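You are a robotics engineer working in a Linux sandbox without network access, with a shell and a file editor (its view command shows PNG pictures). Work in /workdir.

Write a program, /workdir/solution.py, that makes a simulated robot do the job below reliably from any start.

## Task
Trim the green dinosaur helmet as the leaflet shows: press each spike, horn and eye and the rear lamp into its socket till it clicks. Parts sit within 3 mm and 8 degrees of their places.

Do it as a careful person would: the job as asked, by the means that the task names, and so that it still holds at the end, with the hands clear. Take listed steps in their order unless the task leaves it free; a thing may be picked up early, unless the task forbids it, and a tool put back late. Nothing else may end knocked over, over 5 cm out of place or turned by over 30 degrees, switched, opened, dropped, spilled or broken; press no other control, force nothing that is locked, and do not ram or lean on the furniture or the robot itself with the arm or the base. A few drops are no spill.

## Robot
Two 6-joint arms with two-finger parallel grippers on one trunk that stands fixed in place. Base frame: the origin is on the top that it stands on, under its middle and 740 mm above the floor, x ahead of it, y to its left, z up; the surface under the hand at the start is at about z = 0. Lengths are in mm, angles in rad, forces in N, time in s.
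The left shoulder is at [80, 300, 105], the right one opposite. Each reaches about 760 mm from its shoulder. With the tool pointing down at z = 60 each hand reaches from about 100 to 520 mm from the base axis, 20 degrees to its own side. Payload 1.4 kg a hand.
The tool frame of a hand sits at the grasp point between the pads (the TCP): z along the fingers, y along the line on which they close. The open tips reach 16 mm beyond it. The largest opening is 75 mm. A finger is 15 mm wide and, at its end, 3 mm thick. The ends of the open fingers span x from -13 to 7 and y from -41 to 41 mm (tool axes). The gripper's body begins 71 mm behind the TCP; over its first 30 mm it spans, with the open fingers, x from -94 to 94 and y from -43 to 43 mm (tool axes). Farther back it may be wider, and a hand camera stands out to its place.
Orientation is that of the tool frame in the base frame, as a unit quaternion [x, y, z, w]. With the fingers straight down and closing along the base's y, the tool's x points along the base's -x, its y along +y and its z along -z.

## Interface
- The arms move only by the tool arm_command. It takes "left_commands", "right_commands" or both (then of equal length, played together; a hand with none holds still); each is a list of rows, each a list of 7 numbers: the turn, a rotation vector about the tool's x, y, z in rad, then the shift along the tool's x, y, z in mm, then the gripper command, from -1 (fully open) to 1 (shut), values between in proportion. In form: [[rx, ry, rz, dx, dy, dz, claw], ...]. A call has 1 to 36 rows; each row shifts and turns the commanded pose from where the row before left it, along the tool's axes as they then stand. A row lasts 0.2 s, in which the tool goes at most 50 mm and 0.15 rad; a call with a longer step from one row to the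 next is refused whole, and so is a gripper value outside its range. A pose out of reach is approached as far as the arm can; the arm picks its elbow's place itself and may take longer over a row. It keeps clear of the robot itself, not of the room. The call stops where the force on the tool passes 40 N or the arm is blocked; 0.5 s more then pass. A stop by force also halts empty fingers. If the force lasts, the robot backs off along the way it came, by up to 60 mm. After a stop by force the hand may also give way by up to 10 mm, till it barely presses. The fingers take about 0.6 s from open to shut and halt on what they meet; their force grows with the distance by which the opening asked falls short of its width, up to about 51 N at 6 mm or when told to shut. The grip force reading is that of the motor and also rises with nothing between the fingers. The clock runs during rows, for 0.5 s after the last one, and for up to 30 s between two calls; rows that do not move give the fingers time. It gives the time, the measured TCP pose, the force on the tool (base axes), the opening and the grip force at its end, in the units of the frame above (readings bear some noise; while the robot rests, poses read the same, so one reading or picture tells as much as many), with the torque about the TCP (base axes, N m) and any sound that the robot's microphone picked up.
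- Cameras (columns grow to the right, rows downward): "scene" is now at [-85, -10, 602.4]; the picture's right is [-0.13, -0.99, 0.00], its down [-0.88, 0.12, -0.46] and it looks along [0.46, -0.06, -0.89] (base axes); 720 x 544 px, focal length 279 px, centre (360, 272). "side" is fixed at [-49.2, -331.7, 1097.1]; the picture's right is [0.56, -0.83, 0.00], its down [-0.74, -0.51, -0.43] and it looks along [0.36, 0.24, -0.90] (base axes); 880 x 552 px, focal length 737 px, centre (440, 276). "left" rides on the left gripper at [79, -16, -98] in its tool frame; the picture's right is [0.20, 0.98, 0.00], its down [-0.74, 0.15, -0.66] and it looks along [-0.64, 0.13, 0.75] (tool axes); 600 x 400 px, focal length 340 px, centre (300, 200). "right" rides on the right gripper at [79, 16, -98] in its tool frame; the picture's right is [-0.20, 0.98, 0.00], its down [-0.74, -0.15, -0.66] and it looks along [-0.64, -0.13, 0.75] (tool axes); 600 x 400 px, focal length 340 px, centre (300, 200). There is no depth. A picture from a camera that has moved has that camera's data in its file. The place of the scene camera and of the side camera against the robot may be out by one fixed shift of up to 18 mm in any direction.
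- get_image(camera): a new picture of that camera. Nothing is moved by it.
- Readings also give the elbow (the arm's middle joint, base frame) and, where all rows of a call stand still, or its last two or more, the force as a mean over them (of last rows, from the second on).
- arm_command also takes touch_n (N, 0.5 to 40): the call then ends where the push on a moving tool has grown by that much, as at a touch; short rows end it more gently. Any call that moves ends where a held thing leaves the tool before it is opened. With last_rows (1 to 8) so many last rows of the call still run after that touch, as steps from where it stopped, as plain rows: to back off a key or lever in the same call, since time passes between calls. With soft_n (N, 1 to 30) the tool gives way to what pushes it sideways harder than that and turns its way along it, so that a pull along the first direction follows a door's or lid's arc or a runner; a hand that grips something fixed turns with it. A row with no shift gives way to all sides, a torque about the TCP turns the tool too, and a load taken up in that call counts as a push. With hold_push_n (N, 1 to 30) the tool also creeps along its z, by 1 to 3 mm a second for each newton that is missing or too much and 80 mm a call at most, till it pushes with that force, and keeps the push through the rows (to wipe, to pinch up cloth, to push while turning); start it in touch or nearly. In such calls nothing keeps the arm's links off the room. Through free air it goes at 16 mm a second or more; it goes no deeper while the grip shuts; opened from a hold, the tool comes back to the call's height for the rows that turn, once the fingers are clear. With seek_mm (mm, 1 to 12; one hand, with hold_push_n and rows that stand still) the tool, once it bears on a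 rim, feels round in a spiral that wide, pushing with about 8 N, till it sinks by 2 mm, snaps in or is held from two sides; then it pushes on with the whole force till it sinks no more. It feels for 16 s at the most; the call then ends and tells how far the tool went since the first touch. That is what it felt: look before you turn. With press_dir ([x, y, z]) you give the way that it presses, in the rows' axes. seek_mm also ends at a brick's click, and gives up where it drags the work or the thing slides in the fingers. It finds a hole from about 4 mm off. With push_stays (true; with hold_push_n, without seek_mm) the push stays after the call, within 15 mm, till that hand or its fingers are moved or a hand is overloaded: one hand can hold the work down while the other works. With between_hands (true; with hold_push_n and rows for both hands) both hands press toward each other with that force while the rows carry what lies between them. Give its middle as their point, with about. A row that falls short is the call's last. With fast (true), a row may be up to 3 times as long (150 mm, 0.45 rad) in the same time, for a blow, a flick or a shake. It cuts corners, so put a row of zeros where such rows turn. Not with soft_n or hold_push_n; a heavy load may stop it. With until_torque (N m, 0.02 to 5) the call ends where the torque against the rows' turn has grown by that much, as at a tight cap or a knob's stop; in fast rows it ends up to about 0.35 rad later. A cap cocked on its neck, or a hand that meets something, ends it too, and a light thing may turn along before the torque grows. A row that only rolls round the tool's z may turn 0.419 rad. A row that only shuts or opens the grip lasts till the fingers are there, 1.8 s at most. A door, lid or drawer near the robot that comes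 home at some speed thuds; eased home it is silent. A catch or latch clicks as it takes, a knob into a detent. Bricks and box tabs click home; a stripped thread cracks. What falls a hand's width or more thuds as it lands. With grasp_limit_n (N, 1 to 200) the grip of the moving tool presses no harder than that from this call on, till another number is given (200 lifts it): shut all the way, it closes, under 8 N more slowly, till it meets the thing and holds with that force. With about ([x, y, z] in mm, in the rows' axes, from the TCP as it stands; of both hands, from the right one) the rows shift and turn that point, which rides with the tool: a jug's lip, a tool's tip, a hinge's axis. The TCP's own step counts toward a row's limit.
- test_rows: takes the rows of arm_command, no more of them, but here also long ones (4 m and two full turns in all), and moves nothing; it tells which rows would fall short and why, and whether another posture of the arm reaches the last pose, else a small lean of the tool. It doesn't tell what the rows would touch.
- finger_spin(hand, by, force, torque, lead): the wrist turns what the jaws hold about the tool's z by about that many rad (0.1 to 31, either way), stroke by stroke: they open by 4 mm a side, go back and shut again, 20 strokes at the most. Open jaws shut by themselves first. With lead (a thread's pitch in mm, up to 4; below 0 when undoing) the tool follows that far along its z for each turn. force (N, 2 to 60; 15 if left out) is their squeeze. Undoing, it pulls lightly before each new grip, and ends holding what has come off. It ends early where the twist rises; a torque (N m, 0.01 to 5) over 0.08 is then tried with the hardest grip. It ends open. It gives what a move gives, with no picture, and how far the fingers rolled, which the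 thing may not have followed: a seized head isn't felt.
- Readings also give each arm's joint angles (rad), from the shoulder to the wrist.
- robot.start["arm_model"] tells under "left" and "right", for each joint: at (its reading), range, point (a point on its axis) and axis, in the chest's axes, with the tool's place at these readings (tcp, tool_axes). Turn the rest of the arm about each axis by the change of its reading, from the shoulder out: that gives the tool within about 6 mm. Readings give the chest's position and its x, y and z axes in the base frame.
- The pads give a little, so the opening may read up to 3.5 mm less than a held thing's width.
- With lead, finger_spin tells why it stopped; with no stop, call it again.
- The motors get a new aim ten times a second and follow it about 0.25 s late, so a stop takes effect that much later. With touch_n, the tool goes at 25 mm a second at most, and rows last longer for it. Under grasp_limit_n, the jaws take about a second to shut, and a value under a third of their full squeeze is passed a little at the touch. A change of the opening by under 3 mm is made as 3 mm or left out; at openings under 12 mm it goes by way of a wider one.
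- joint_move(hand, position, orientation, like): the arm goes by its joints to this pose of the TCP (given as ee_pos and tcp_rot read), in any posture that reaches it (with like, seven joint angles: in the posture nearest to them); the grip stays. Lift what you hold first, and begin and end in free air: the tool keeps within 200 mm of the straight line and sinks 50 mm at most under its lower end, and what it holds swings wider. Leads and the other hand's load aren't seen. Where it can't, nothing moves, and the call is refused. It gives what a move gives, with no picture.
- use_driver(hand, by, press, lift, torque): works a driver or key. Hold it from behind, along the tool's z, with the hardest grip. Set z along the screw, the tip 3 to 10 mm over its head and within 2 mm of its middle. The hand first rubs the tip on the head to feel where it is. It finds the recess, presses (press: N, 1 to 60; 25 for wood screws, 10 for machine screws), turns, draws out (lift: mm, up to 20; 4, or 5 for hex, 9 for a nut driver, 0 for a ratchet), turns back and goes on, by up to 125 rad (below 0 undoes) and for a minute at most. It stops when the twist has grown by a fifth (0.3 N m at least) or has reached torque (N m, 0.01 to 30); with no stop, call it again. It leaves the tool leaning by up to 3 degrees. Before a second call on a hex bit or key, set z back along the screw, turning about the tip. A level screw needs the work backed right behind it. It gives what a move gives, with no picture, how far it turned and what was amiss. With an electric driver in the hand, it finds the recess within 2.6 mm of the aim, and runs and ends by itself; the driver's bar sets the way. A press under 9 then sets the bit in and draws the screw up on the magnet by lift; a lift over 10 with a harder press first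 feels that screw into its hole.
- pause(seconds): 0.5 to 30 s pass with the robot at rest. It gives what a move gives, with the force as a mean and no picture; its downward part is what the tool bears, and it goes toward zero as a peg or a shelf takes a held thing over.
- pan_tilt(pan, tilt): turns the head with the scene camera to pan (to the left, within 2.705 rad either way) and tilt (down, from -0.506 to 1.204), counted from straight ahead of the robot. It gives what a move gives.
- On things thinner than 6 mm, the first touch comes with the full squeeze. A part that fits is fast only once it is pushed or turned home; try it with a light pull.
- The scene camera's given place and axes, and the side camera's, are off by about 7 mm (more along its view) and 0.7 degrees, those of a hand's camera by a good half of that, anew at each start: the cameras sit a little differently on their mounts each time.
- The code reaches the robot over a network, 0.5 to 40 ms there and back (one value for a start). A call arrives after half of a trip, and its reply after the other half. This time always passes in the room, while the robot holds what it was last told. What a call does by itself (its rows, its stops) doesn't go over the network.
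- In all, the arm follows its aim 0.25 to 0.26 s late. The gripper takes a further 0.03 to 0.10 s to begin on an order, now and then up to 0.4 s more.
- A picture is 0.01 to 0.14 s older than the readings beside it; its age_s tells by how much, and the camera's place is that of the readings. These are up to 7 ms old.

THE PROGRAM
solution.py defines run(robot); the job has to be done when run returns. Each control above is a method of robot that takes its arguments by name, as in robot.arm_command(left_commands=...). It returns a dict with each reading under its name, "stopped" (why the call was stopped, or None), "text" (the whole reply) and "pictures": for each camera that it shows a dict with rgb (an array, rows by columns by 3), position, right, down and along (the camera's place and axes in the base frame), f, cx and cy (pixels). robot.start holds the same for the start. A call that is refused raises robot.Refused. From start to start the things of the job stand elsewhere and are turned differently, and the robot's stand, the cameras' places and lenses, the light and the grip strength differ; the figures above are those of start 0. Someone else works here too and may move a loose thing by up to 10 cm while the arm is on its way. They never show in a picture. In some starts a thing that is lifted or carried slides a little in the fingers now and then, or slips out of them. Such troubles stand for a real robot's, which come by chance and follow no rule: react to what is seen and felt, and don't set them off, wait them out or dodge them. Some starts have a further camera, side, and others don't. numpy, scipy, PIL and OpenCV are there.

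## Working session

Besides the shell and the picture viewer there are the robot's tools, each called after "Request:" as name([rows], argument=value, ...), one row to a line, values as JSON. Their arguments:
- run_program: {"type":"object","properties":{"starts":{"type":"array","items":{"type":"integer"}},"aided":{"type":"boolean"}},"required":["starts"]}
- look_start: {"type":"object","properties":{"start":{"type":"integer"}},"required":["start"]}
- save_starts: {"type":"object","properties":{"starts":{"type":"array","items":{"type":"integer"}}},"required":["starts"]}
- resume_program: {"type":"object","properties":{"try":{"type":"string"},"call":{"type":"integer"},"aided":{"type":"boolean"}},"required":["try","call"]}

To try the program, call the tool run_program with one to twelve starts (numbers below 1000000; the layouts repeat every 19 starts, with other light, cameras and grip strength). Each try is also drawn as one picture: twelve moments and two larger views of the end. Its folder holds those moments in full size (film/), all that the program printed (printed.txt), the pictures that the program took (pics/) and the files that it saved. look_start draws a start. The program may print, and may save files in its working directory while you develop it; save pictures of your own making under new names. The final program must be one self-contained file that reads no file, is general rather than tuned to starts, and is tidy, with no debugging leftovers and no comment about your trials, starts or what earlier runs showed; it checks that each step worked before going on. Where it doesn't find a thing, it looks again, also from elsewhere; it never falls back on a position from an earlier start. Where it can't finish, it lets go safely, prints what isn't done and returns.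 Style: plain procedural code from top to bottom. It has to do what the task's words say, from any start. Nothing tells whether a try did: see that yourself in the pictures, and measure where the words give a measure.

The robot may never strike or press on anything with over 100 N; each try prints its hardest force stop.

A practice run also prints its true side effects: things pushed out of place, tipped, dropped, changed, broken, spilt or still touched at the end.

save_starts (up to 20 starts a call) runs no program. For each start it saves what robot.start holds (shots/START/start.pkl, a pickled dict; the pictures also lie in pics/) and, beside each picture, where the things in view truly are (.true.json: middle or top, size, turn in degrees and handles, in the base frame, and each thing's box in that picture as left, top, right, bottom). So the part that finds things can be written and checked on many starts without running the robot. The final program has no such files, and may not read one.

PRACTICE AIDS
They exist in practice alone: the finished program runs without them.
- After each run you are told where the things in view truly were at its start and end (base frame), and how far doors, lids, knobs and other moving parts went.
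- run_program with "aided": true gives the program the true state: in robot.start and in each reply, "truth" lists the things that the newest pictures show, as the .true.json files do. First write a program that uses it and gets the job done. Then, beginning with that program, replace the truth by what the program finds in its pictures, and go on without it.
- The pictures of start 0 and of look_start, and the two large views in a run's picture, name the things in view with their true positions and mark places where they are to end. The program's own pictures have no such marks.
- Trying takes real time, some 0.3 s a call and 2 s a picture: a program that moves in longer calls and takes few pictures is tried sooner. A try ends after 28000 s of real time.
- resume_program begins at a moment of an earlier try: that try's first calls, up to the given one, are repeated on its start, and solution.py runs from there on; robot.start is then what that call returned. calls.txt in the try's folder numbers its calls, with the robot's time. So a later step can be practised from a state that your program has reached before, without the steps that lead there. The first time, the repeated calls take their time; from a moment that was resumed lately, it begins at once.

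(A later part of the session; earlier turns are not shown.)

```bash
cd /workdir; cat src/s1_geometry.py src/s3_room.py src/s4_motion.py
```

```text
"""Trim the dinosaur helmet: find every part, bring it into a grip that suits its socket and press it home.

Lengths are in mm and angles in rad. A pose is a 4 x 4 matrix; most helpers also take stacks of them.
"""
import itertools
from types import SimpleNamespace as Record

import cv2
import numpy as np
from scipy.linalg import block_diag
from scipy.sparse.csgraph import shortest_path
from scipy.spatial import ConvexHull
from scipy.spatial.transform import Rotation


class Setback(Exception):
    """A step did not work; the caller looks again and tries anew."""


# ---------------------------------------------------------------- poses

EX, EY, EZ = np.eye(3)
DOWN = np.diag([-1.0, 1.0, -1.0])


def norm(v):
    return np.linalg.norm(v, axis=-1)


def unit(v):
    v = np.asarray(v, float)
    return v / np.maximum(norm(v), 1e-12)[..., None]


def skew(v):
    return np.cross(np.eye(3), np.asarray(v, float)[..., None, :])


def rot(axis, angle=1.0):
    """Rotation matrix for the rotation vector axis * angle."""
    v = np.asarray(axis, float) * np.asarray(angle, float)[..., None]
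    half_turns, K = norm(v)[..., None, None] / np.pi, skew(v)
    return np.eye(3) + np.sinc(half_turns) * K + 0.5 * np.sinc(half_turns / 2) ** 2 * (K @ K)


def rotvec(R):
    return Rotation.from_matrix(R.reshape(-1, 3, 3)).as_rotvec().reshape(R.shape[:-1])


def pose(R=np.eye(3), p=(0, 0, 0)):
    p = np.asarray(p, float)
    T = np.zeros(np.broadcast_shapes(R.shape[:-2], p.shape[:-1]) + (4, 4))
    T[..., :3, :3], T[..., :3, 3], T[..., 3, 3] = R, p, 1.0
    return T


def inv(T):
    R = np.swapaxes(T[..., :3, :3], -1, -2)
    return pose(R, -(R @ T[..., :3, 3:])[..., 0])


def apply(T, points):
    return np.asarray(points, float) @ np.swapaxes(T[..., :3, :3], -1, -2) + (
        T[..., None, :3, 3] if np.ndim(points) > 1 else T[..., :3, 3])


def frame(origin, z, x=EX):
    """Pose with its z axis along z and its x axis as near to x as can be."""
    z = unit(z)
    y = unit(np.cross(z, x))
    return pose(np.stack(np.broadcast_arrays(np.cross(y, z), y, z), -1), origin)


def shifted(T, shift):
    return pose(T[..., :3, :3], T[..., :3, 3] + shift)


def nudged(T, step):
    """T turned about its own origin by step[:3] and shifted by step[3:], both in base axes."""
    return pose(rot(step[..., :3]) @ T[..., :3, :3], T[..., :3, 3] + step[..., 3:])


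def step_between(A, B):
    """The step that nudges A to B."""
    turn = rotvec(B[..., :3, :3] @ np.swapaxes(A[..., :3, :3], -1, -2))
    return np.concatenate([turn, B[..., :3, 3] - A[..., :3, 3]], -1)


def lever(offset):
    """Matrix that gives a rigid step as it is felt at a point that far away."""
    return np.block([[np.eye(3), np.zeros((3, 3))], [-skew(offset), np.eye(3)]])


def spread(turn, shift):
    """Covariance of a step from its standard deviations."""
    return np.diag(np.r_[np.broadcast_to(turn, 3), np.broadcast_to(shift, 3)] ** 2.0)


def grid(*axes):
    return np.array(list(itertools.product(*axes)), float)


def circle(count):
    angles = np.arange(count) * 2 * np.pi / count
    return np.c_[np.cos(angles), np.sin(angles)]


# ---------------------------------------------------------------- arm kinematics

SIDES = {'left': 1.0, 'right': -1.0}
JOINT_LOW = np.array([-2.583, -1.536, 0.035, -1.536, 0.035, -2.059])
JOINT_HIGH = np.array([3.019, 2.059, 3.054, 1.536, 3.107, 2.059])
UPPER_ARM, FOREARM, FOREARM_BEND = 264.0, np.hypot(245.0, 60.0), np.arctan2(60.0, 245.0)
SHOULDER_OFFSET, WRIST_LINK, WRIST_TO_TCP = 20.0, 74.0, np.array([44.0, 0.0, 166.3])


def mounted(side):
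    """An arm's chain as the robot takes it to be: its side and the pose of its foot."""
    return Record(side=side, base=pose(p=(60.0, 300.0 * side, 105.0)))


def forward(chain, q):
    """Tool pose, and the places of shoulder, elbow, wrist bend and wrist centre."""
    side, q = chain.side, np.moveaxis(np.asarray(q, float), -1, 0)
    swing = rot(EZ, -side * q[0])

    def link(length, angle):
        return length * (np.sin(angle)[..., None] * swing[..., 0] + np.cos(angle)[..., None] * EZ)

    pitch = q[1] + q[2] + q[3]
    shoulder = SHOULDER_OFFSET * swing[..., 0]
    elbow = shoulder + link(UPPER_ARM, q[1])
    bend = elbow + link(FOREARM, q[1] + q[2] - FOREARM_BEND)
    wrist = bend + link(WRIST_LINK, pitch)
    R = swing @ rot(EY, pitch - np.pi) @ rot(EX, side * (q[4] - np.pi / 2)) @ rot(EZ, side * q[5]) @ DOWN
    links = np.stack([shoulder, elbow, bend, wrist], -2)
    return chain.base @ pose(R, wrist + R @ WRIST_TO_TCP), apply(chain.base, links)


def inverse(chain, T):
    """Joint angles with the elbow up for a tool pose; not a number where the arm is too short."""
    side, T = chain.side, inv(chain.base) @ T
    R = T[..., :3, :3]
    x, y, z = np.moveaxis(T[..., :3, 3] - R @ WRIST_TO_TCP, -1, 0)
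    swing = np.arctan2(y, x)
    ahead = np.cos(swing) * R[..., 0, 2] + np.sin(swing) * R[..., 1, 2]
    lean = np.arcsin(np.clip(np.cos(swing) * R[..., 1, 2] - np.sin(swing) * R[..., 0, 2], -1, 1))
    pitch = (np.arctan2(ahead, R[..., 2, 2]) + 0.3) % (2 * np.pi) - 0.3
    out = np.hypot(x, y) - SHOULDER_OFFSET - WRIST_LINK * np.sin(pitch)
    up = z - WRIST_LINK * np.cos(pitch)
    cosine = (out ** 2 + up ** 2 - UPPER_ARM ** 2 - FOREARM ** 2) / (2 * UPPER_ARM * FOREARM)
    elbow = np.arccos(np.where(abs(cosine) < 0.98, cosine, np.nan))
    lift = np.arctan2(out, up) - np.arctan2(FOREARM * np.sin(elbow), UPPER_ARM + FOREARM * np.cos(elbow))
    across = np.stack([np.cos(swing) * np.cos(pitch), np.sin(swing) * np.cos(pitch), -np.sin(pitch)], -1)
    roll = np.arctan2((across * R[..., 1]).sum(-1), (across * R[..., 0]).sum(-1))
    elbow = elbow + FOREARM_BEND
    return np.stack([-side * swing, lift, elbow, pitch - lift - elbow, np.pi / 2 + side * lean, side * roll], -1)


def jacobian(chain, q):
    """Step of the tool per rad of each joint."""
    q = np.asarray(q)[..., None, :]
    steps = step_between(forward(chain, q)[0], forward(chain, q + 1e-5 * np.eye(6))[0])
    return np.swapaxes(steps, -1, -2) / 1e-5


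# ---------------------------------------------------------------- clearance
# The arm is a set of balls (x, y, z, radius) whose radii include a safety margin.

# A finger's sections from the tip back: depth, back edge, inner face and outer face.
FINGER = np.array([(16.7, -6.9, 0.1, 2.85), (3.2, -19.0, 0.1, 5.33), (-10.7, -31.4, 0.9, 7.7),
                   (-45.0, -60.5, 3.0, 22.0), (-56.0, -84.0, 3.0, 25.0), (-66.0, -94.0, 3.0, 25.0)])
FINGER_FRONT = 4.1
GRIPPER_BALLS = np.r_[np.c_[grid((-82, -57, -32, -7), (-30, 0, 30), (-83,)), np.full(12, 18)],
                      [(-44, 0, z, 37) for z in (-115, -145, -175)],
                      [(x, 0, z, r) for x, z, r in ((5, -130, 16), (30, -122, 17), (55, -114, 20), (84, -105, 22))]]
FAR = 40.0


def finger_section(z):
    """Back edge and thickness of a finger at that depth."""
    depth, back, _, thickness = FINGER[::-1].T
    return np.interp(z, depth, back), np.interp(z, depth, thickness)


def finger_balls():
    balls = []
    for z in (15, 10, 4, -3, -12, -24, -38, -56):
        back, thickness = finger_section(z)
        radius = thickness / 2
        balls += [(x, radius, z, radius + 0.8 + (15 - z) * 0.05)
                  for x in np.linspace(FINGER_FRONT + 1 - radius, back + radius, 3 if z > 5 else 4)]
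    return np.array(balls)


FINGER_BALLS = finger_balls()


def hand_shape(opening):
    """The fingers and the palm as the hand's own camera sees them."""
    sections = [grid((back, FINGER_FRONT), (opening / 2 + inner, opening / 2 + outer), (z,))
                for z, back, inner, outer in FINGER]
    pieces = [solid(np.vstack(sections[first:last]) * (1, side, 1), paint)
              for first, last, paint in ((0, 3, 'black'), (2, 4, 'black'), (3, 6, None)) for side in (1, -1)]
    return pieces + [solid(box((-94, -70, -90), (9, 70, -60)))]


def hand_balls(side, opening):
    finger = FINGER_BALLS + (0, opening / 2, 0, 0)
    gripper = GRIPPER_BALLS.copy()
    gripper[:, 1] -= side * 0.2 * np.maximum(gripper[:, 0], 0)
    return np.r_[finger, finger * (1, -1, 1, 1), gripper]


def arm_balls(arm, q, tool_balls):
    """Middles and radii of the balls of an arm, from the tool's to those of the upper arm."""
    T, links = forward(arm, q)
    blend = [(0, 0, 0, 1), (0, 0, 0.5, 0.5)] + [(0, t, 1 - t, 0) for t in np.linspace(0, 1, 6)]
    blend += [(t, 1 - t, 0, 0) for t in (0.2, 0.42)]
    radii = [46, 46, 46, 42, 42, 46, 52, 56, 50, 46]
    return np.concatenate([apply(T, tool_balls[:, :3]), blend @ links], -2), np.r_[tool_balls[:, 3], radii]


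def clearance(middles, radii, obstacles, far=FAR, floor=0.0):
    """Least gap between each set of balls and the table or the obstacles, up to far."""
    centres = middles.reshape(-1, 3).astype(np.float32)
    radius = np.broadcast_to(radii, middles.shape[:-1]).ravel().astype(np.float32)
    gaps = np.minimum(centres[:, 2] - radius - floor, far)
    x, y, z, reach = *np.ascontiguousarray(centres.T), radius + far
    for thing in obstacles:
        for piece in solids(thing.shape):
            placed = apply(thing.T, piece.points)
            low, high = placed.min(0), placed.max(0)
            near = np.flatnonzero(z - reach < high[2])
            for axis, values in enumerate((x, y)):
                near = near[abs(values[near] - (low + high)[axis] / 2) < (high - low)[axis] / 2 + reach[near]]
            if len(near):
                normals = (piece.normals @ thing.T[:3, :3].T).astype(np.float32)
                levels = (piece.reach + normals @ thing.T[:3, 3]).astype(np.float32)
                gaps[near] = np.minimum(gaps[near], (normals @ centres[near].T - levels[:, None]).max(0) - radius[near])
    return gaps.reshape(middles.shape[:-1]).min(-1)


def arm_clearance(arm, q, tool_balls, obstacles, far=FAR, floor=0.0):
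    """As clearance, for an arm at these true joint angles; its hand must also keep off its own links."""
    middles, radii = arm_balls(arm, q, tool_balls)
    tips = [1, len(FINGER_BALLS) + 1, 2 * len(FINGER_BALLS) + len(GRIPPER_BALLS) - 1]
    own = norm(middles[..., tips, None, :] - middles[..., None, -7:, :]) - radii[tips, None] - radii[-7:]
    return np.minimum(clearance(middles, radii, obstacles, far, floor), own.min((-1, -2)) - 10)


def arm_body(arm, q, margin):
    """An arm as an obstacle."""
    middles, radii = arm_balls(arm, q, hand_balls(arm.side, 75.0))
    middles, radii = np.r_[middles, [arm.base[:3, 3]]], np.r_[radii, 50.0] + margin
    skin = middles[:, None] + radii[:, None, None] * AROUND
    groups = [skin[:-18], skin[-18:-15], skin[-15:-11], skin[-11:-8], skin[-9:-3], skin[-4:]]
    return body([solid(group.reshape(-1, 3)) for group in groups], np.eye(4))


def surroundings(cell, without=None):
    return [thing for thing in cell.fixtures + cell.parts if thing is not without and thing.T is not None]


def other_arm(cell, arm):
    return cell.arms[arm is cell.arms[0]]


# ---------------------------------------------------------------- the arms as they truly stand
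# arm.q is the reading and arm.aim what the motors were told. arm.errors holds the joints' offsets, the step of the
# camera on its mount, the joints' sag and the step of the arm's foot. A close picture may shift arm.base further,
# which then holds until the arm travels on. A joint comes to rest short of its aim by arm.droop, and by arm.drag
# against the way that it last went; both are learnt from every free move.

PARK = np.array([-0.6, -0.35, 1.55, 1.0, np.pi / 2, 0.0])
JOINT_LEVERS = np.array([420.0, 440.0, 360.0, 260.0, 190.0, 130.0])
USUAL_DRAG = np.radians([0.23, 0.53, 0.5, 0.42, 0.35, 0.35])
ERRORS_USUAL = np.r_[np.zeros(12), 0, 0.0006, 0.002, 0.011, 0.008, 0, np.zeros(6)]
ERRORS_SPREAD = np.r_[0.012, [0.025] * 2, [0.035] * 3, [0.0035] * 3, 4, 3, 5, 1e-6, 0.0004, 0.001, [0.004] * 3,
                      [0.005] * 3, 7, 5, 4]
ROOM, HEADROOM = 16.0, 42.0


def new_arm(name, reply):
    arm = Record(name=name, side=SIDES[name], base=mounted(SIDES[name]).base, aim=None, claw=-1.0, way_up=EZ,
                 errors=ERRORS_USUAL, errors_cov=np.diag(ERRORS_SPREAD ** 2), sights=[], held=None, sees_held=False,
                 droop=np.zeros(6), drag=USUAL_DRAG)
    take_reading(arm, reply)
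    return arm


def take_reading(arm, reply):
    """The tool's pose reads more steadily than the joints do, so it is used to sharpen them."""
    q, chain = np.delete(np.array(reply[arm.name + '_joint angles'], float), 2), mounted(arm.side)
    read = pose(Rotation.from_quat(reply[arm.name + '_tcp_rot']).as_matrix(), reply[arm.name + '_ee_pos'])
    scale = np.repeat((1.0, 0.01), 3)
    slopes = np.r_[scale[:, None] * jacobian(chain, q), np.eye(6)]
    arm.q = q + np.linalg.pinv(slopes)[:, :6] @ (scale * step_between(forward(chain, q)[0], read))
    arm.opening = reply[arm.name + '_grip_width']


def gravity_torques(side, q):
    """Rough torque of the arm's own weight about each joint, in N m."""
    T, links = forward(mounted(side), q)
    shoulder, elbow, bend, wrist = np.moveaxis(links, -2, 0)
    masses = [(1.3, (shoulder + elbow) / 2), (1.3, (elbow + bend) / 2), (0.7, (bend + wrist) / 2),
              (0.7, apply(T, (-40, 0, -100)))]
    swing = rot(EZ, -side * q[..., 0])
    lean_axis = side * (swing @ rot(EY, q[..., 1:4].sum(-1) - np.pi))[..., 0]
    joints = [(shoulder, swing[..., 1], 0), (elbow, swing[..., 1], 1), (bend, swing[..., 1], 2),
              (wrist, lean_axis, 3), (wrist, -side * T[..., :3, 2], 3)]
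    torques = [sum(0.00981 * mass * (np.cross(middle - point, -EZ) * axis).sum(-1) for mass, middle in masses[first:])
               for point, axis, first in joints]
    return np.stack([0 * torques[0]] + torques, -1)


def joint_errors(side, q, errors):
    return errors[..., :6] + errors[..., 12:18] * gravity_torques(side, q)


def calibrated_base(side, errors):
    return nudged(mounted(side).base, errors[..., 18:])


def true_joints(arm):
    return arm.q + joint_errors(arm.side, arm.q, arm.errors)


def tool_pose(arm):
    return forward(arm, true_joints(arm))[0]


def readings_for(arm, q):
    return q - joint_errors(arm.side, q - arm.errors[:6], arm.errors)


def joint_margin(arm, q):
    q = readings_for(arm, q)
    return np.nan_to_num(np.minimum(q - JOINT_LOW, JOINT_HIGH - q).min(-1), nan=-1.0)


def joints_for(arm, T):
    """True joint angles for a tool pose, kept within the joints' ranges."""
    q = inverse(arm, T)
    errors = q - readings_for(arm, q)
    return np.clip(q, JOINT_LOW + errors + 0.025, JOINT_HIGH + errors - 0.025)


def tool_balls(arm):
    """The balls of the hand as it is now, with what it holds."""
    balls = hand_balls(arm.side, arm.opening)
    if arm.held is None:
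        return balls
    points = apply(arm.in_hand, arm.held.kind.probes)
    return np.r_[balls, np.c_[points, np.full(len(points), 1.0)]]


# ---------------------------------------------------------------- moving

def note(cell, reply):
    for arm in cell.arms:
        take_reading(arm, reply)
    cell.clicked = cell.clicked or 'snap' in reply['text'] or 'click' in reply['text']
    return reply


def call(cell, control, **arguments):
    try:
        return note(cell, getattr(cell.robot, control)(**arguments))
    except cell.robot.Refused as refusal:
        raise Setback(f'{control} was refused: {refusal}') from None


def take_up(cell, arm):
    """Make the motors' aim known by aiming at where the arm is."""
    q = np.clip(arm.q + arm.droop, JOINT_LOW + 0.015, JOINT_HIGH - 0.015)
    T = forward(mounted(arm.side), q)[0]
    call(cell, 'joint_move', hand=arm.name, position=T[:3, 3].tolist(), like=np.insert(q, 2, 0).tolist(),
         orientation=Rotation.from_matrix(T[:3, :3]).as_quat().tolist())
    arm.aim = q


def send(cell, arm, aims, **options):
    """Lead the motors through these joint aims, one a row; a step that is too long for a row is split."""
    if arm.aim is None:
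        take_up(cell, arm)
    aims = np.r_[[arm.aim], np.clip(aims, JOINT_LOW + 0.015, JOINT_HIGH - 0.015)]
    while True:
        poses = forward(mounted(arm.side), aims)[0]
        steps = inv(poses[:-1]) @ poses[1:]
        rows = np.c_[rotvec(steps[:, :3, :3]), steps[:, :3, 3], np.full(len(steps), arm.claw)]
        long = np.flatnonzero((norm(rows[:, :3]) > 0.147) | (norm(rows[:, 3:6]) > 49))
        if not len(long):
            break
        aims = np.insert(aims, long + 1, (aims[long] + aims[long + 1]) / 2, axis=0)
    for first in range(0, len(rows), 36):
        reply = call(cell, 'arm_command', **{arm.name + '_commands': rows[first:first + 36].tolist()}, **options)
        trouble = reply['stopped'] or 'out of reach' in reply['text'] and 'a row was out of reach'
        arm.aim = None if trouble else aims[:first + 37][-1]
        if trouble:
            raise Setback(f'the {arm.name} arm was stopped: {trouble}')


def in_rows(arm, path, pace):
    """Thin a dense joint path out to one point a row, with at most the given steps and gentle ends."""
    poses = forward(arm, path)[0]
    moves = step_between(poses[:-1], poses[1:])
    lengths = np.maximum(norm(moves[:, 3:]), 350 * norm(moves[:, :3])) + 1e-9
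    along = np.r_[0, np.cumsum(lengths)]
    pace = np.broadcast_to(pace, along.shape).copy()
    pace[[0, -1]] = np.minimum(pace[[0, -1]], 6.0)
    pace = np.sqrt((pace ** 2 + 30 * abs(along[:, None] - along)).min(1))
    rows = np.r_[0, np.cumsum(lengths * 2 / (pace[:-1] + pace[1:]))]
    marks = np.linspace(0, rows[-1], int(rows[-1]) + 2)[1:]
    return np.stack([np.interp(marks, rows, joint) for joint in path.T], 1)


def follow(cell, arm, path, pace, free=True):
    """Move through true joint angles, leading each joint by as much as its friction holds it back."""
    if arm.aim is None:
        take_up(cell, arm)
    pace = np.broadcast_to(pace, len(path))
    goals = in_rows(arm, np.r_[[arm.q], readings_for(arm, path)], np.r_[pace[0], pace])
    aims, reached, ways, strain = [arm.aim], arm.q, np.zeros(6), arm.aim - arm.q - arm.droop
    for goal in goals:
        moving = abs(goal - reached) * JOINT_LEVERS > 0.35
        ways, reached = np.where(moving, np.sign(goal - reached), ways), np.where(moving, goal, reached)
        drag = np.clip(ways * strain, arm.drag, arm.drag + 0.006 * (len(goals) == 1))
        aims.append(np.where(moving, goal + arm.droop + ways * drag, aims[-1]))
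    send(cell, arm, aims[1:])
    if free and norm((reached - arm.q) * JOINT_LEVERS) > 18:
        arm.aim = None
        raise Setback(f'something holds the {arm.name} arm back')
    if free:
        surprise = np.clip(ways * (arm.aim - arm.q - arm.droop) - arm.drag, -0.01, 0.01) * abs(ways)
        surprise = np.where(ways * (reached - arm.q) > 0, np.maximum(surprise, 0), surprise)
        arm.droop, arm.drag = arm.droop + 0.22 * ways * surprise, np.maximum(arm.drag + 0.05 * surprise, 0.002)


def joint_line(a, b):
    return np.linspace(a, b, int(norm((b - a) * JOINT_LEVERS) / 10) + 2)[1:]


def height_of(arm, q, balls):
    return clearance(*arm_balls(arm, q, balls), [], far=200.0)


def way_out(arm, T, up, balls, obstacles):
    """Joint path from a pose straight along up till there is room all round, and for unknown parts below."""
    path = joints_for(arm, shifted(T, np.arange(0, 100, 4.0)[:, None] * up))
    path = path[np.cumsum(~(path[:, 2] > min(path[0, 2] - 0.01, 0.6))) == 0]
    if not len(path):
        raise Setback('a pose is out of reach')
    gaps = arm_clearance(arm, path, balls, obstacles)
    usable = np.cumsum(gaps < min(gaps[0], 0.0) - 3.0) == 0
    room = np.minimum(gaps, ROOM + 4) + 0.2 * np.minimum(height_of(arm, path, balls), HEADROOM + ROOM + 4)
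    return path[:np.argmax(room - 1e3 * ~usable) + 1]


def way_between(cell, arm, start, goal, balls, obstacles):
    """Short joint path between two free postures, by way of raised and random ones."""
    need = min(ROOM, *arm_clearance(arm, np.array([start, goal]), balls, obstacles)) - 1.5
    floor = min(HEADROOM, height_of(arm, np.array([start, goal]), balls).min() - need - 1.5)
    ends = forward(arm, np.array([start, goal]))[0]
    raised = joints_for(arm, shifted(ends[:, None], np.array([40, 90, 160, 250])[:, None] * EZ)).reshape(-1, 6)
    folded = [np.r_[end[0], lift, PARK[2:4], end[4:]]
              for end in (start, (start + goal) / 2, goal) for lift in (-0.35, 0.1)]
    nodes = np.r_[[start, goal], raised, folded]
    for extra, need in ((0, need), (40, need), (60, min(need, 9.0)), (80, min(need, 3.0))):
        between = start + np.clip(cell.random.uniform(-0.3, 1.3, (extra, 1)), 0, 1) * (goal - start)
        nodes = np.r_[nodes, between + cell.random.normal((0, -0.2, 0, -0.1, 0, 0), 0.3, (extra, 6))]
        nodes = nodes[(joint_margin(arm, nodes) > 0.025) | (np.arange(len(nodes)) < 2)]
        nodes = nodes[(arm_clearance(arm, nodes, balls, obstacles, ROOM, floor) > need) | (np.arange(len(nodes)) < 2)]
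        lengths = norm((nodes[:, None] - nodes) * JOINT_LEVERS) + 30
        checked = set()
        for _ in range(150):
            previous = shortest_path(lengths, indices=0, return_predecessors=True)[1]
            if previous[1] < 0:
                break
            stops = [1]
            while stops[0] != 0:
                stops.insert(0, previous[stops[0]])
            for a, b in set(zip(stops, stops[1:])) - checked:
                checked.add((a, b))
                if arm_clearance(arm, joint_line(nodes[a], nodes[b]), balls, obstacles, ROOM, floor).min() < need:
                    lengths[a, b] = lengths[b, a] = np.inf
            if all(np.isfinite(lengths[a, b]) for a, b in zip(stops, stops[1:])):
                return np.vstack([joint_line(nodes[a], nodes[b]) for a, b in zip(stops, stops[1:])])
    raise Setback(f'no free way for the {arm.name} arm')


def obstacles_for(cell, arm):
    other = other_arm(cell, arm)
    return surroundings(cell, arm.held) + [arm_body(other, true_joints(other), 20.0)]


def travel(cell, arm, goal, up=EZ, opening=None):
    """Move to a tool pose round all obstacles, leaving along arm.way_up and arriving against up."""
    obstacles, balls = obstacles_for(cell, arm), tool_balls(arm)
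    if opening is not None:
        balls = np.r_[balls, hand_balls(arm.side, opening)[:2 * len(FINGER_BALLS)]]
    leaving = way_out(arm, tool_pose(arm), arm.way_up, balls, obstacles)
    if len(leaving) > 1:
        follow(cell, arm, leaving, np.clip(1.3 * arm_clearance(arm, leaving, balls, obstacles), 9.0, 30.0))
    arm.base = calibrated_base(arm.side, arm.errors)
    arriving = way_out(arm, goal, up, balls, obstacles)[::-1]
    path = np.r_[way_between(cell, arm, true_joints(arm), arriving[0], balls, obstacles), arriving]
    arm.way_up, arm.claw = up, arm.claw if opening is None else claw_for(opening)
    follow(cell, arm, path, np.clip(1.3 * arm_clearance(arm, path, balls, obstacles), 9.0, 42.0))


def park(cell, arm):
    if norm((true_joints(arm) - PARK) * JOINT_LEVERS) > 60:
        travel(cell, arm, forward(arm, PARK)[0])


def claw_for(opening):
    return float(np.clip(1 - opening / 37.5, -1, 1))


def set_opening(cell, arm, opening):
    arm.claw = claw_for(opening)
    if arm.aim is None:
        take_up(cell, arm)
    send(cell, arm, [arm.aim])
```

```bash
cd /workdir; cat src/s5_plan.py src/s92_handle.py
```

```text
# ---------------------------------------------------------------- grips and regrips
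# A grip is a tool pose in the part's frame. A station is a place where a part rests: a socket, a hole of a tray
# or a spot on the table. A part that can't go straight to its socket is gripped anew at stations on the way.

JOINT_STIFFNESS = np.array([80.0, 80.0, 80.0, 10.0, 10.0, 10.0]) * 1000
FINGER_GAP, BRUSH, HOVER, PUSH = 3.5, 5.0, 24.0, 22.0
PITCHES = np.radians(np.r_[np.arange(-60, 91, 5), np.arange(100, 300, 10)])


def pad_cost(faces, local):
    """How poorly a pad covers a face whose points lie like that in the tool's frame."""
    x, _, z = local.T
    inside = (z > 0) & (z < 16) & (x < FINGER_FRONT) & (x > np.maximum(finger_section(z)[0], -13))
    share = inside.sum() / min(len(x), 44)
    if share < (0.45 if faces.grade == FIRM else 0.33):
        return np.inf
    return 2.5 * max(1 - share, 0) + abs(faces.face[inside, 0].mean()) / 5 + 2.0 * (faces.grade == ROUGH)


def grips_of(kind):
    """Grips all round each closing axis; a positive pitch swings the camera toward the peg."""
    grips, asides = [], np.arange(-10, 9, 1.5)
    for faces, pitch, depth in itertools.product(kind.pinches, PITCHES, np.arange(2, 24, 2.5)):
        R, points = rot(EY, -pitch) @ DOWN, np.insert(faces.face, 1, 0, axis=1)
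        shifts = grid(asides, (0,), (depth,))
        tools = faces.T @ pose(R, points.mean(0) - shifts @ R.T)
        costs = np.array([pad_cost(faces, (points - points.mean(0)) @ R + shift) for shift in shifts])
        costs += abs(asides + 2) / 50
        above_foot = (apply(tools, FINGER_BALLS[:, :3])[..., 2] - FINGER_BALLS[:, 3]).min(1) > 0.4
        for k in {costs.argmin(), np.argmin(costs + 9 * ~above_foot * (faces.grade != ROUGH))}:
            if costs[k] < np.inf:
                grips.append((tools[k], faces.width, costs[k], pitch, faces.grade))
    return Record(**dict(zip(('T', 'width', 'cost', 'pitch', 'grade'), map(np.array, zip(*grips)))))


def resting(kind, R, place):
    """Pose of a part that rests in that attitude on a level surface, its middle over the place."""
    middle = R @ (0, 0, (kind.height - PEG) / 2)
    return pose(R, place - np.array([middle[0], middle[1], (corners(kind.shape) @ R[2]).min()]))


def push_angles(arm, q, point, force):
    """How far the joints have to be asked beyond q to press at that point with that force."""
    moment = np.cross(point - forward(arm, q)[0][..., :3, 3], force)
    wrench = np.concatenate([moment, np.broadcast_to(force, moment.shape)], -1)
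    return (wrench[..., None, :] @ jacobian(arm, q))[..., 0, :] / JOINT_STIFFNESS


def grip_balls(arm, width, gap=FINGER_GAP):
    """The hand with its fingers both open and shut on that width."""
    return np.r_[hand_balls(arm.side, width + 2 * gap), hand_balls(arm.side, width)[:2 * len(FINGER_BALLS)]]


def station(kind, T, holder=None, up=EZ, toll=0.0, socket=None):
    turns = 24 if kind.round else 2
    return Record(poses=T @ pose(rot(EZ, np.arange(turns) * 2 * np.pi / turns)), holder=holder, up=up, toll=toll,
                  socket=socket)


def blind_cost(arm, tools, pitch):
    """At a high pitch the hand's camera sees a hole edge-on; the other hand must then be free and near to watch."""
    shoulder = mounted(-arm.side).base[:3, 3]
    crowded, remote = norm(apply(tools, -WRIST_TO_TCP) - shoulder) < 290, norm(tools[:, :3, 3] - shoulder) > 720
    return 4.0 * (crowded | remote) * np.clip((pitch - 0.3) / 0.5, 0, 1)


def station_costs(arm, grips, chosen, stations, obstacles, brush=0.0):
    """Cost of each chosen grip at each station and in each of its equivalent poses; infinite where it can't be.

    At a price, the hand may come that much nearer to the obstacles than its margins allow, and brush them.
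    """
    poses, up = np.array([s.poses for s in stations]), np.array([s.up for s in stations])
    costs = np.full((len(stations), len(grips.T), poses.shape[1]), np.inf, np.float32)
    lowest = grips.T[chosen] @ np.array([(84, 0, -105, 1), (-82, 0, -60, 1), (1.5, 0, 15, 1), (0, 0, -1, 0)]).T
    index = np.argwhere((np.einsum('spi,gik->sgpk', poses[..., 2, :], lowest) > (21, 15, 1, -0.2)).all(-1))
    index[:, 1] = np.flatnonzero(chosen)[index[:, 1]]
    tools = poses[index[:, 0], index[:, 2]] @ grips.T[index[:, 1]]
    q = np.stack([inverse(arm, tools), inverse(arm, shifted(tools, HOVER * up[index[:, 0]]))], 1)
    leeway = grips.leeway[index[:, 1]]
    margin = joint_margin(arm, q).min(1) + leeway / 100
    for width in np.unique(grips.width):
        keep = np.flatnonzero((margin > 0.03) & (grips.width[index[:, 1]] == width))
        balls = grip_balls(arm, width)
        keep = keep[height_of(arm, q[keep, 0], balls) + leeway[keep] > 0]
        gap = np.full(len(keep), 6.0)
        for level in (0, 1):
            gap = np.minimum(gap, arm_clearance(arm, q[keep, level], balls, obstacles, 6.0, -2.0 - brush))
            free = gap + leeway[keep] + brush > 0
            keep, gap = keep[free], gap[free]
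        slack, joints = margin[keep], q[keep, 0]
        if stations[0].socket is not None and len(keep):
            pressed = joints + push_angles(arm, joints, poses[0, 0, :3, 3], -PUSH * up[0])
            slack = np.minimum(slack, joint_margin(arm, pressed) + 0.03)
        cost = 0.8 * (1 - gap / 6) ** 2 + 3 * np.maximum(-gap - leeway[keep], 0) + 0.3 * (joints[:, 4] - np.pi / 2) ** 2
        cost += 1.5 * np.maximum(1 - slack / 0.2, 0) ** 2 + 5 * np.maximum(abs(q[keep, :, 2] - 1.72).max(1) - 0.6, 0) ** 2
        if stations[0].holder is not None:
            cost += blind_cost(arm, tools[keep], grips.pitch[index[keep, 1]])
        costs[tuple(index[keep].T)] = np.where(slack > 0.02, cost, np.inf)
    return costs


def hole_stations(cell, part):
    """The free large holes of the trays, with the part turned in several ways."""
    others = [other.T[:3, 3] for other in cell.parts if other is not part and other.T is not None] + [(0, 0, 0)]
    yaws = [0.0] if part.kind.round else np.arange(12) * np.pi / 12
    return [station(part.kind, tray.T @ pose(rot(EZ, yaw), hole), tray, toll=2.0)
            for tray in cell.trays for hole in tray.holes for yaw in yaws
            if norm(others - apply(tray.T, hole)).min() > 35]


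def open_spots(cell, part):
    """Some spots on the table, all round the helmet, that have room for a part."""
    spots, obstacles = grid(np.arange(140, 520, 20), np.arange(-640, 420, 20), (0,)), surroundings(cell, part)
    room = np.min([clearance(spots[:, None] + z * EZ, 0.0, obstacles, far=90, floor=-90) for z in (8, 150)], 0)
    favourites = np.array([(190, 0), (190, -140), (200, 130), (330, 300), (500, 100), (230, -560), (480, -100)])
    chosen = np.unique(np.argmax(room - 0.25 * norm(spots[:, :2] - favourites[:, None]), 1))
    return spots[chosen[room[chosen] > min(50, room[chosen].max() - 1)]]


def table_stations(cell, part):
    """The open spots, with the part lying in several directions."""
    kind = part.kind
    return [station(kind, resting(kind, rot(EZ, yaw) @ R, spot), toll=4.0 if kind.round else 2.5)
            for spot in open_spots(cell, part) for R in kind.lying for yaw in np.arange(12) * np.pi / 6]


def grips_for(cell, part, obstacles):
    """A part's grips and, for each arm, what they cost to take now; after setbacks the choice is varied."""
    if part.kind.grips is None:
        part.kind.grips = grips_of(part.kind)
    grips = Record(**{name: values.copy() for name, values in vars(part.kind.grips).items()})
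    grips.cost += cell.random.uniform(0, 0.5 * min(cell.setbacks, 4), len(grips.T))
    (grips.leeway, grips.failed), start = np.zeros((2, len(grips.T))), station(part.kind, part.T)
    first = np.full((2, len(grips.T), len(start.poses)), np.inf)
    for a, arm in enumerate(cell.arms):
        if arm.held is part:
            grips.T[arm.grip], grips.leeway[arm.grip], first[a, arm.grip] = inv(arm.in_hand), 2.0, 0.0
            grips.failed[arm.grip] = 2.0 * arm.failures ** 2
        elif other_arm(cell, arm).held is not part:
            first[a] = station_costs(arm, grips, grips.cost < np.inf, [start], obstacles, BRUSH)[0]
    return grips, start, first


def plan_transfer(cell, part, socket):
    """The first leg of the cheapest way to bring a part into the socket."""
    obstacles, home = surroundings(cell, part), seat_of(cell, socket)
    grips, start, first = grips_for(cell, part, obstacles)
    if first.min() == np.inf:
        return None
    tiers = [(lambda: [station(part.kind, home, cell.helmet, home[:3, 2], socket=socket)], grips.grade == FIRM, 3.0),
             (lambda: hole_stations(cell, part), (abs(grips.pitch) < 1.1) & (grips.grade != ROUGH), 7.0),
             (lambda: table_stations(cell, part), (first.min((0, 2)) < np.inf) | (grips.grade != ROUGH), np.inf)]
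    stations, costs = [], np.zeros((2, 0) + first.shape[1:], np.float32)
    for more, chosen, good_enough in tiers:
        new = more()
        if not new:
            continue
        stations += new
        costs = np.concatenate([costs, [station_costs(arm, grips, chosen, new, obstacles) for arm in cell.arms]], 1)
        best, tolls = costs.min(-1), np.array([s.toll for s in stations])
        best[:, 0] += 0.6 * (grips.pitch - 0.45) ** 2 + grips.cost + grips.failed
        remaining = np.r_[0, np.full(len(stations) - 1, np.inf)]
        for _ in range(3):
            onward = (best + remaining[:, None]).min(1) + grips.cost
            remaining[1:] = (tolls + (best + onward[:, None]).min((0, 2)))[1:]
        total = best + remaining[:, None] + (first.min(-1) + grips.cost)[:, None]
        if total.min() < good_enough:
            a, s, g = np.unravel_index(total.argmin(), total.shape)
            return Record(part=part, arm=cell.arms[a], grip=g, cost=total.min(), station=stations[s],
                          start=start.poses[first[a, g].argmin()], goal=stations[s].poses[costs[a, s, g].argmin()])
    return None


def seat_of(cell, socket):
    return cell.helmet.T @ socket.T


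# ---------------------------------------------------------------- picking up
# arm.in_hand is the held part's pose in the tool's frame as last seen; arm.gripped is what it was when the fingers shut.

HELD_SPREAD = spread((0.015, 0.05, 0.015), (1.6, 0.3, 1.6))


def glide(cell, arm, goal, pace=6.0, free=True):
    """Move straight to a tool pose that is near."""
    T = tool_pose(arm)
    path = joints_for(arm, nudged(T, np.linspace(0, 1, 9)[1:, None] * step_between(T, goal)))
    if np.isnan(path).any():
        raise Setback('a pose is out of reach')
    follow(cell, arm, path, pace, free)


def settle(cell, arm, goal):
    """Glide to a pose and make up for the joints that stuck; gives what is left to go."""
    for _ in range(4):
        glide(cell, arm, goal)
        miss = norm(step_between(tool_pose(arm), goal)[3:])
        if miss < 1.1:
            break
    return miss


def anchor(cell, arm, view, thing, least_score):
    """Fit a thing in a close view and shift the arm's foot so that the hand stands to it as it is seen to.

    Gives whether the thing was there, or None where the view can't tell.
    """
    before, found = view.C, fit(view, thing, cell.random, 700)
    if found.count < 25:
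        return None
    if found.score > least_score:
        adopt(view, thing, found)
        correction = view.C @ inv(before)
        arm.base, view.hand.T = correction @ arm.base, correction @ view.hand.T
    return bool(found.score > least_score)


def close_look(cell, arm, fixtures, doubt=1.0):
    """A view that is placed by those of the fixtures that it shows. The helmet may have turned between its posts."""
    view = look(cell, arm)
    view.cov, view.placed, view.shaded = view.cov + doubt ** 2 * spread(0.008, 2.0), False, True
    for thing in fixtures:
        known = body(thing.shape, thing.T, spread(0.001, 0.3), stands_for=thing)
        if thing is cell.helmet:
            known.trim = [part for part in cell.parts if part.socket is not None]
            swing = lever(view.C[:3, 3] - thing.T[:3, 3])[:, 2] * 0.012
            view.cov = view.cov + np.outer(swing, swing)
        view.placed |= bool(anchor(cell, arm, view, known, 0.33 if len(fixtures) == 1 else 0.45))
    return view


def between_pads(arm, in_hand):
    """The nearest pose in the hand that the pads allow: they square a part up, but it may slide along them."""
    planned = inv(arm.held.kind.grips.T[arm.grip])
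    return nudged(planned, step_between(planned, in_hand) * (0, 1, 0, 1, 0, 1))


def holds_well(arm):
    return -4.5 < arm.opening - arm.held.kind.grips.width[arm.grip] < 2.0


def see_held(cell, arm, view):
    """Measure how the part sits in the hand; if it is not about where it was gripped, it has slid."""
    if not holds_well(arm):
        raise Setback(f'the {arm.held.kind.name} has slipped')
    part, turn = arm.held, block_diag(*[view.hand.T[:3, :3]] * 2)
    own, fits = Record(**{**vars(view), 'cov': spread(0.002, 0.4), 'shaded': True}), []
    for doubt in (1.0, 2.5, 5.0):
        cov = spread((1, doubt, 1), (doubt, 1, doubt)) @ HELD_SPREAD
        part.T, part.cov = view.hand.T @ arm.gripped, turn @ cov @ turn.T
        fits.append(fit(own, part, cell.random, int(500 * doubt)))
        if fits[-1].score > 0.62 or fits[-1].count < 15:
            break
    best = int(np.argmax([found.score - 0.11 * k for k, found in enumerate(fits)]))
    arm.sees_held = fits[best].score > 0.42 + 0.07 * best
    if arm.sees_held:
        arm.in_hand = inv(view.hand.T) @ fits[best].T
        arm.gripped = between_pads(arm, arm.in_hand) if best else arm.gripped
    part.T = view.hand.T @ arm.in_hand


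def widest_opening(cell, arm, part, tool, width):
    """As much room for the part as its neighbours leave."""
    q, obstacles = joints_for(arm, tool), surroundings(cell, part)
    for gap, need in ((8.0, 2.0), (6.5, 2.0), (5.0, 2.0), (FINGER_GAP, -1.5)):
        if clearance(*arm_balls(arm, q, grip_balls(arm, width, gap)), obstacles, floor=-FAR) > need:
            return width + 2 * gap
    return width + 5.0


def confirm_place(cell, arm, part, least_score):
    if anchor(cell, arm, close_look(cell, arm, cell.trays), part, least_score) is False:
        raise Setback(f'the {part.kind.name} is not where it was')


def pick(cell, plan):
    arm, part, grips = plan.arm, plan.part, plan.part.kind.grips
    part.T, grip, width = plan.start, grips.T[plan.grip], grips.width[plan.grip]
    park(cell, other_arm(cell, arm))
    opening = widest_opening(cell, arm, part, part.T @ grip, width)
    above = way_out(arm, part.T @ grip, EZ, hand_balls(arm.side, opening), obstacles_for(cell, arm))
    travel(cell, arm, shifted(part.T @ grip, np.clip(4.0 * (len(above) - 1), HOVER, 48.0) * EZ), opening=opening)
    part.cov, part.checked = spread((0.025, 0.025, 0.06), (2.5, 2.5, 0.7)), False
    confirm_place(cell, arm, part, 0.45)
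    glide(cell, arm, shifted(part.T @ grip, 13.0 * EZ))
    confirm_place(cell, arm, part, 0.42)
    if settle(cell, arm, part.T @ grip) > 4.5:
        raise Setback(f'the fingers do not get down beside the {part.kind.name}')
    in_hand = inv(tool_pose(arm)) @ part.T
    arm.held, arm.grip, arm.failures = part, plan.grip, 0
    arm.gripped = arm.in_hand = between_pads(arm, in_hand)
    set_opening(cell, arm, 0.0)
    if not holds_well(arm):
        set_opening(cell, arm, opening)
        arm.held = None
        raise Setback(f'the {part.kind.name} was not gripped squarely')
    glide(cell, arm, shifted(tool_pose(arm), HOVER * EZ), 8.0)
    see_held(cell, arm, look(cell, arm))


# ---------------------------------------------------------------- putting in

def peg_end(arm, goal):
    """Where the end of the held part's peg is, in the frame of its goal."""
    return apply(inv(goal) @ tool_pose(arm) @ arm.in_hand, -PEG * EZ)


def tool_for(arm, goal, place):
    """Tool pose that brings the end of the peg to that place in the frame of its goal."""
    return goal @ pose(p=place + PEG * EZ) @ inv(arm.in_hand)


def watch_pose(cell, arm, goal):
    """Tool pose from which the other hand sees the held part over its hole, across the line of sight of its own."""
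    watcher, tool, target = other_arm(cell, arm), tool_for(arm, goal, 3.0 * EZ), goal[:3, 3]
    sight = unit(target - (tool @ camera_mount(arm.side, arm.errors))[:3, 3])
    directions = unit(cell.random.normal(0, 1, (500, 3)) + 0.7 * goal[:3, 2])
    distances = cell.random.uniform(200, 370, 500)
    eyes = target + distances[:, None] * directions
    blockers = surroundings(cell, arm.held) + list(arm_in_sight(arm, joints_for(arm, tool)))
    costs = distances / 250 + 3 * (directions @ sight) ** 2 + 2 * np.maximum(0.4 - directions @ goal[:3, 2], 0)
    for points in (arm.held.kind.probes, grid((-3, 3), (-2, 2), (-PEG, -5))):
        costs += 2 * hidden_share(eyes, apply(tool @ arm.in_hand, points), blockers)
    seated = arm_body(arm, joints_for(arm, tool_for(arm, goal, -PEG * EZ)), 20.0)
    return best_eye(watcher, target, eyes, costs, obstacles_for(cell, watcher) + [seated], 22.0)


def call_watcher(cell, arm, goal):
    """Bring the other hand's camera near; gives whether that could be done."""
    watch, cost = watch_pose(cell, arm, goal)
    try:
        if cost < 7.0:
            travel(cell, other_arm(cell, arm), watch, opening=75.0)
    except Setback:
        return False
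    return cost < 7.0


def see_peg(cell, arm, holder, watched, doubt=1.0):
    """Measure the held part against its holder; gives whether the other hand's camera could confirm it."""
    view, part = close_look(cell, arm, [holder], doubt), arm.held
    see_held(cell, arm, view)
    second = close_look(cell, other_arm(cell, arm), [holder]) if watched else view
    if not (view.placed or second.placed):
        raise Setback('the hole is not to be seen')
    if second is view or not second.placed:
        return False
    first, depth = part.T, np.r_[0, 0, 0, 4.0 * unit(part.T[:3, 3] - view.C[:3, 3])]
    part.cov = spread(0.025, 0.9 if view.placed and arm.sees_held else 2.5) + np.outer(depth, depth)
    found = fit(second, part, cell.random, 700)
    if found.count < 20 or found.score < 0.5:
        return False
    adopt(second, part, found, camera=False)
    arm.base = shifted(arm.base, part.T[:3, 3] - first[:3, 3])
    arm.in_hand, arm.sees_held = inv(tool_pose(arm)) @ part.T, True
    return True


def see_landing(cell, arm, holder, goal, watched):
    """Where the peg has got to. An arm that presses on something bends, so its readings don't tell."""
    base = arm.base
    see_peg(cell, arm, holder, watched, doubt=1.8)
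    landing, arm.base = peg_end(arm, goal), base
    return landing


def press(cell, arm, up, depth, force):
    """Aim that much deeper against up, and press with that much more force, unless the part has clicked."""
    if arm.aim is None:
        take_up(cell, arm)
    q = true_joints(arm)
    deeper = np.linalg.solve(jacobian(arm, q), np.r_[0, 0, 0, -depth * up])
    harder = push_angles(arm, q, (tool_pose(arm) @ arm.in_hand)[:3, 3], -force * up)
    if not cell.clicked:
        send(cell, arm, arm.aim + np.linspace(0, 1, 4)[1:, None] * (deeper + harder))


def ease(cell, arm):
    """Stop pressing."""
    if arm.aim is not None:
        send(cell, arm, np.linspace(arm.aim, arm.q + arm.droop, 4)[1:])


def enter(cell, arm, holder, goal):
    """Lower the peg into its hole.

    Pictures leave the peg's place unsure, above all along a single line of sight. The errors are samples of that
    doubt; each landing on the rim tells how high the rim is and where the hole is not.
    """
    see_held(cell, arm, close_look(cell, arm, [holder]))
    watched, up = call_watcher(cell, arm, goal), goal[:3, 2]
    see_peg(cell, arm, holder, watched)
    glide(cell, arm, tool_for(arm, goal, 7.0 * EZ))
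    sight = unit((inv(goal) @ tool_pose(arm) @ camera_mount(arm.side, arm.errors))[:3, 3])
    depth_doubt = 0.7 if see_peg(cell, arm, holder, watched) else 2.2
    errors = cell.random.normal(0, 0.8, (2000, 3)) + depth_doubt * cell.random.standard_t(4, (2000, 1)) * sight
    spots = grid(*[np.arange(-7, 7.1, 0.5)] * 2, (0,))
    hits = np.exp(-0.5 * (norm(spots[:, None, :2] + errors[:, :2]) / 1.2) ** 2)
    chances, drift = np.ones(len(errors)), np.zeros(3)
    for _ in range(10):
        aim, rim = spots[np.argmax(hits @ chances)], -np.average(errors[:, 2], weights=chances)
        settle(cell, arm, tool_for(arm, goal, aim - drift + (rim + 4.0) * EZ))
        glide(cell, arm, tool_for(arm, goal, aim - drift + (rim - 3.5) * EZ), 5.0, free=False)
        for force, inside in ((3.0, 1.7), (5.0, 4.5)):
            press(cell, arm, up, 4.0, force)
            landing = see_landing(cell, arm, holder, goal, watched)
            if landing[2] > rim - inside and not cell.clicked:
                break
        else:
            return
        truly = landing + errors
        chances *= (np.exp(-0.5 * (truly[:, 2] / 0.8) ** 2) + 0.02) * (1 - 0.85 * np.exp(-norm(truly[:, :2]) ** 2 / 2))
        drift += 0.4 * np.clip(landing - aim, -3, 3) * (1, 1, 0)
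        ease(cell, arm)
        glide(cell, arm, tool_for(arm, goal, aim - drift + (landing[2] + 7.0) * EZ))
        see_peg(cell, arm, holder, watched)
    raise Setback('the peg did not find its hole')


def seat(cell, arm, station, goal):
    """Bring the held part home: down onto a tray, or into a socket with more and more force until it clicks."""
    cell.clicked = False
    try:
        enter(cell, arm, station.holder, goal)
        if station.socket is not None:
            for force in (6.0, 4.0, 4.0, 4.0, 4.0):
                press(cell, arm, station.up, 0.3, force)
            if not cell.clicked:
                raise Setback(f'the {arm.held.kind.name} did not click')
    except Setback:
        if not cell.clicked:
            ease(cell, arm)
            raise
    arm.held.socket = station.socket


def let_go(cell, arm):
    """Open the hand and draw it off the part."""
    ease(cell, arm)
    part, tool = arm.held, tool_pose(arm)
    width = max(arm.opening + 1, part.kind.grips.width[arm.grip])
    set_opening(cell, arm, widest_opening(cell, arm, part, tool, width))
    part.T = tool @ arm.in_hand if part.socket is None else seat_of(cell, part.socket)
    part.cov, part.checked, arm.held = RESTING_SPREAD, False, None
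    glide(cell, arm, shifted(tool, HOVER * arm.way_up))


def deliver(cell, plan):
    arm, part, goal, station = plan.arm, plan.part, plan.goal, plan.station
    arm.failures += 1
    park(cell, other_arm(cell, arm))
    travel(cell, arm, shifted(goal, HOVER * station.up) @ inv(arm.in_hand), station.up)
    if station.holder is None:
        see_held(cell, arm, close_look(cell, arm, cell.trays + [cell.helmet]))
        glide(cell, arm, shifted(goal, 5.0 * EZ) @ inv(arm.in_hand))
        glide(cell, arm, shifted(goal, -3.0 * EZ) @ inv(arm.in_hand), 3.0, free=False)
        let_go(cell, arm)
    else:
        seat(cell, arm, station, goal)
        let_go(cell, arm)
        part.T, part.checked = goal, True
    park(cell, other_arm(cell, arm))


def set_down(cell, arm):
    """Put what the hand holds on an open spot, however it sits in the fingers; it has to be found anew."""
    part, balls = arm.held, tool_balls(arm)
    places = open_spots(cell, part) + ((balls[:, 2] + balls[:, 3]).max() + 2.0) * EZ
    tools = pose(rot(EZ, np.arange(12)[:, None] * np.pi / 6) @ DOWN, places).reshape(-1, 4, 4)
    park(cell, other_arm(cell, arm))
    q = inverse(arm, shifted(tools, HOVER * EZ))
    room = arm_clearance(arm, np.nan_to_num(q), balls, obstacles_for(cell, arm), floor=-FAR)
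    goal = tools[np.argmax(np.minimum(room, 100 * joint_margin(arm, q)) - 10 * np.nan_to_num(abs(q[:, 2] - 1.72)))]
    travel(cell, arm, shifted(goal, HOVER * EZ))
    glide(cell, arm, goal, 4.0, free=False)
    let_go(cell, arm)
    lose(part)
```

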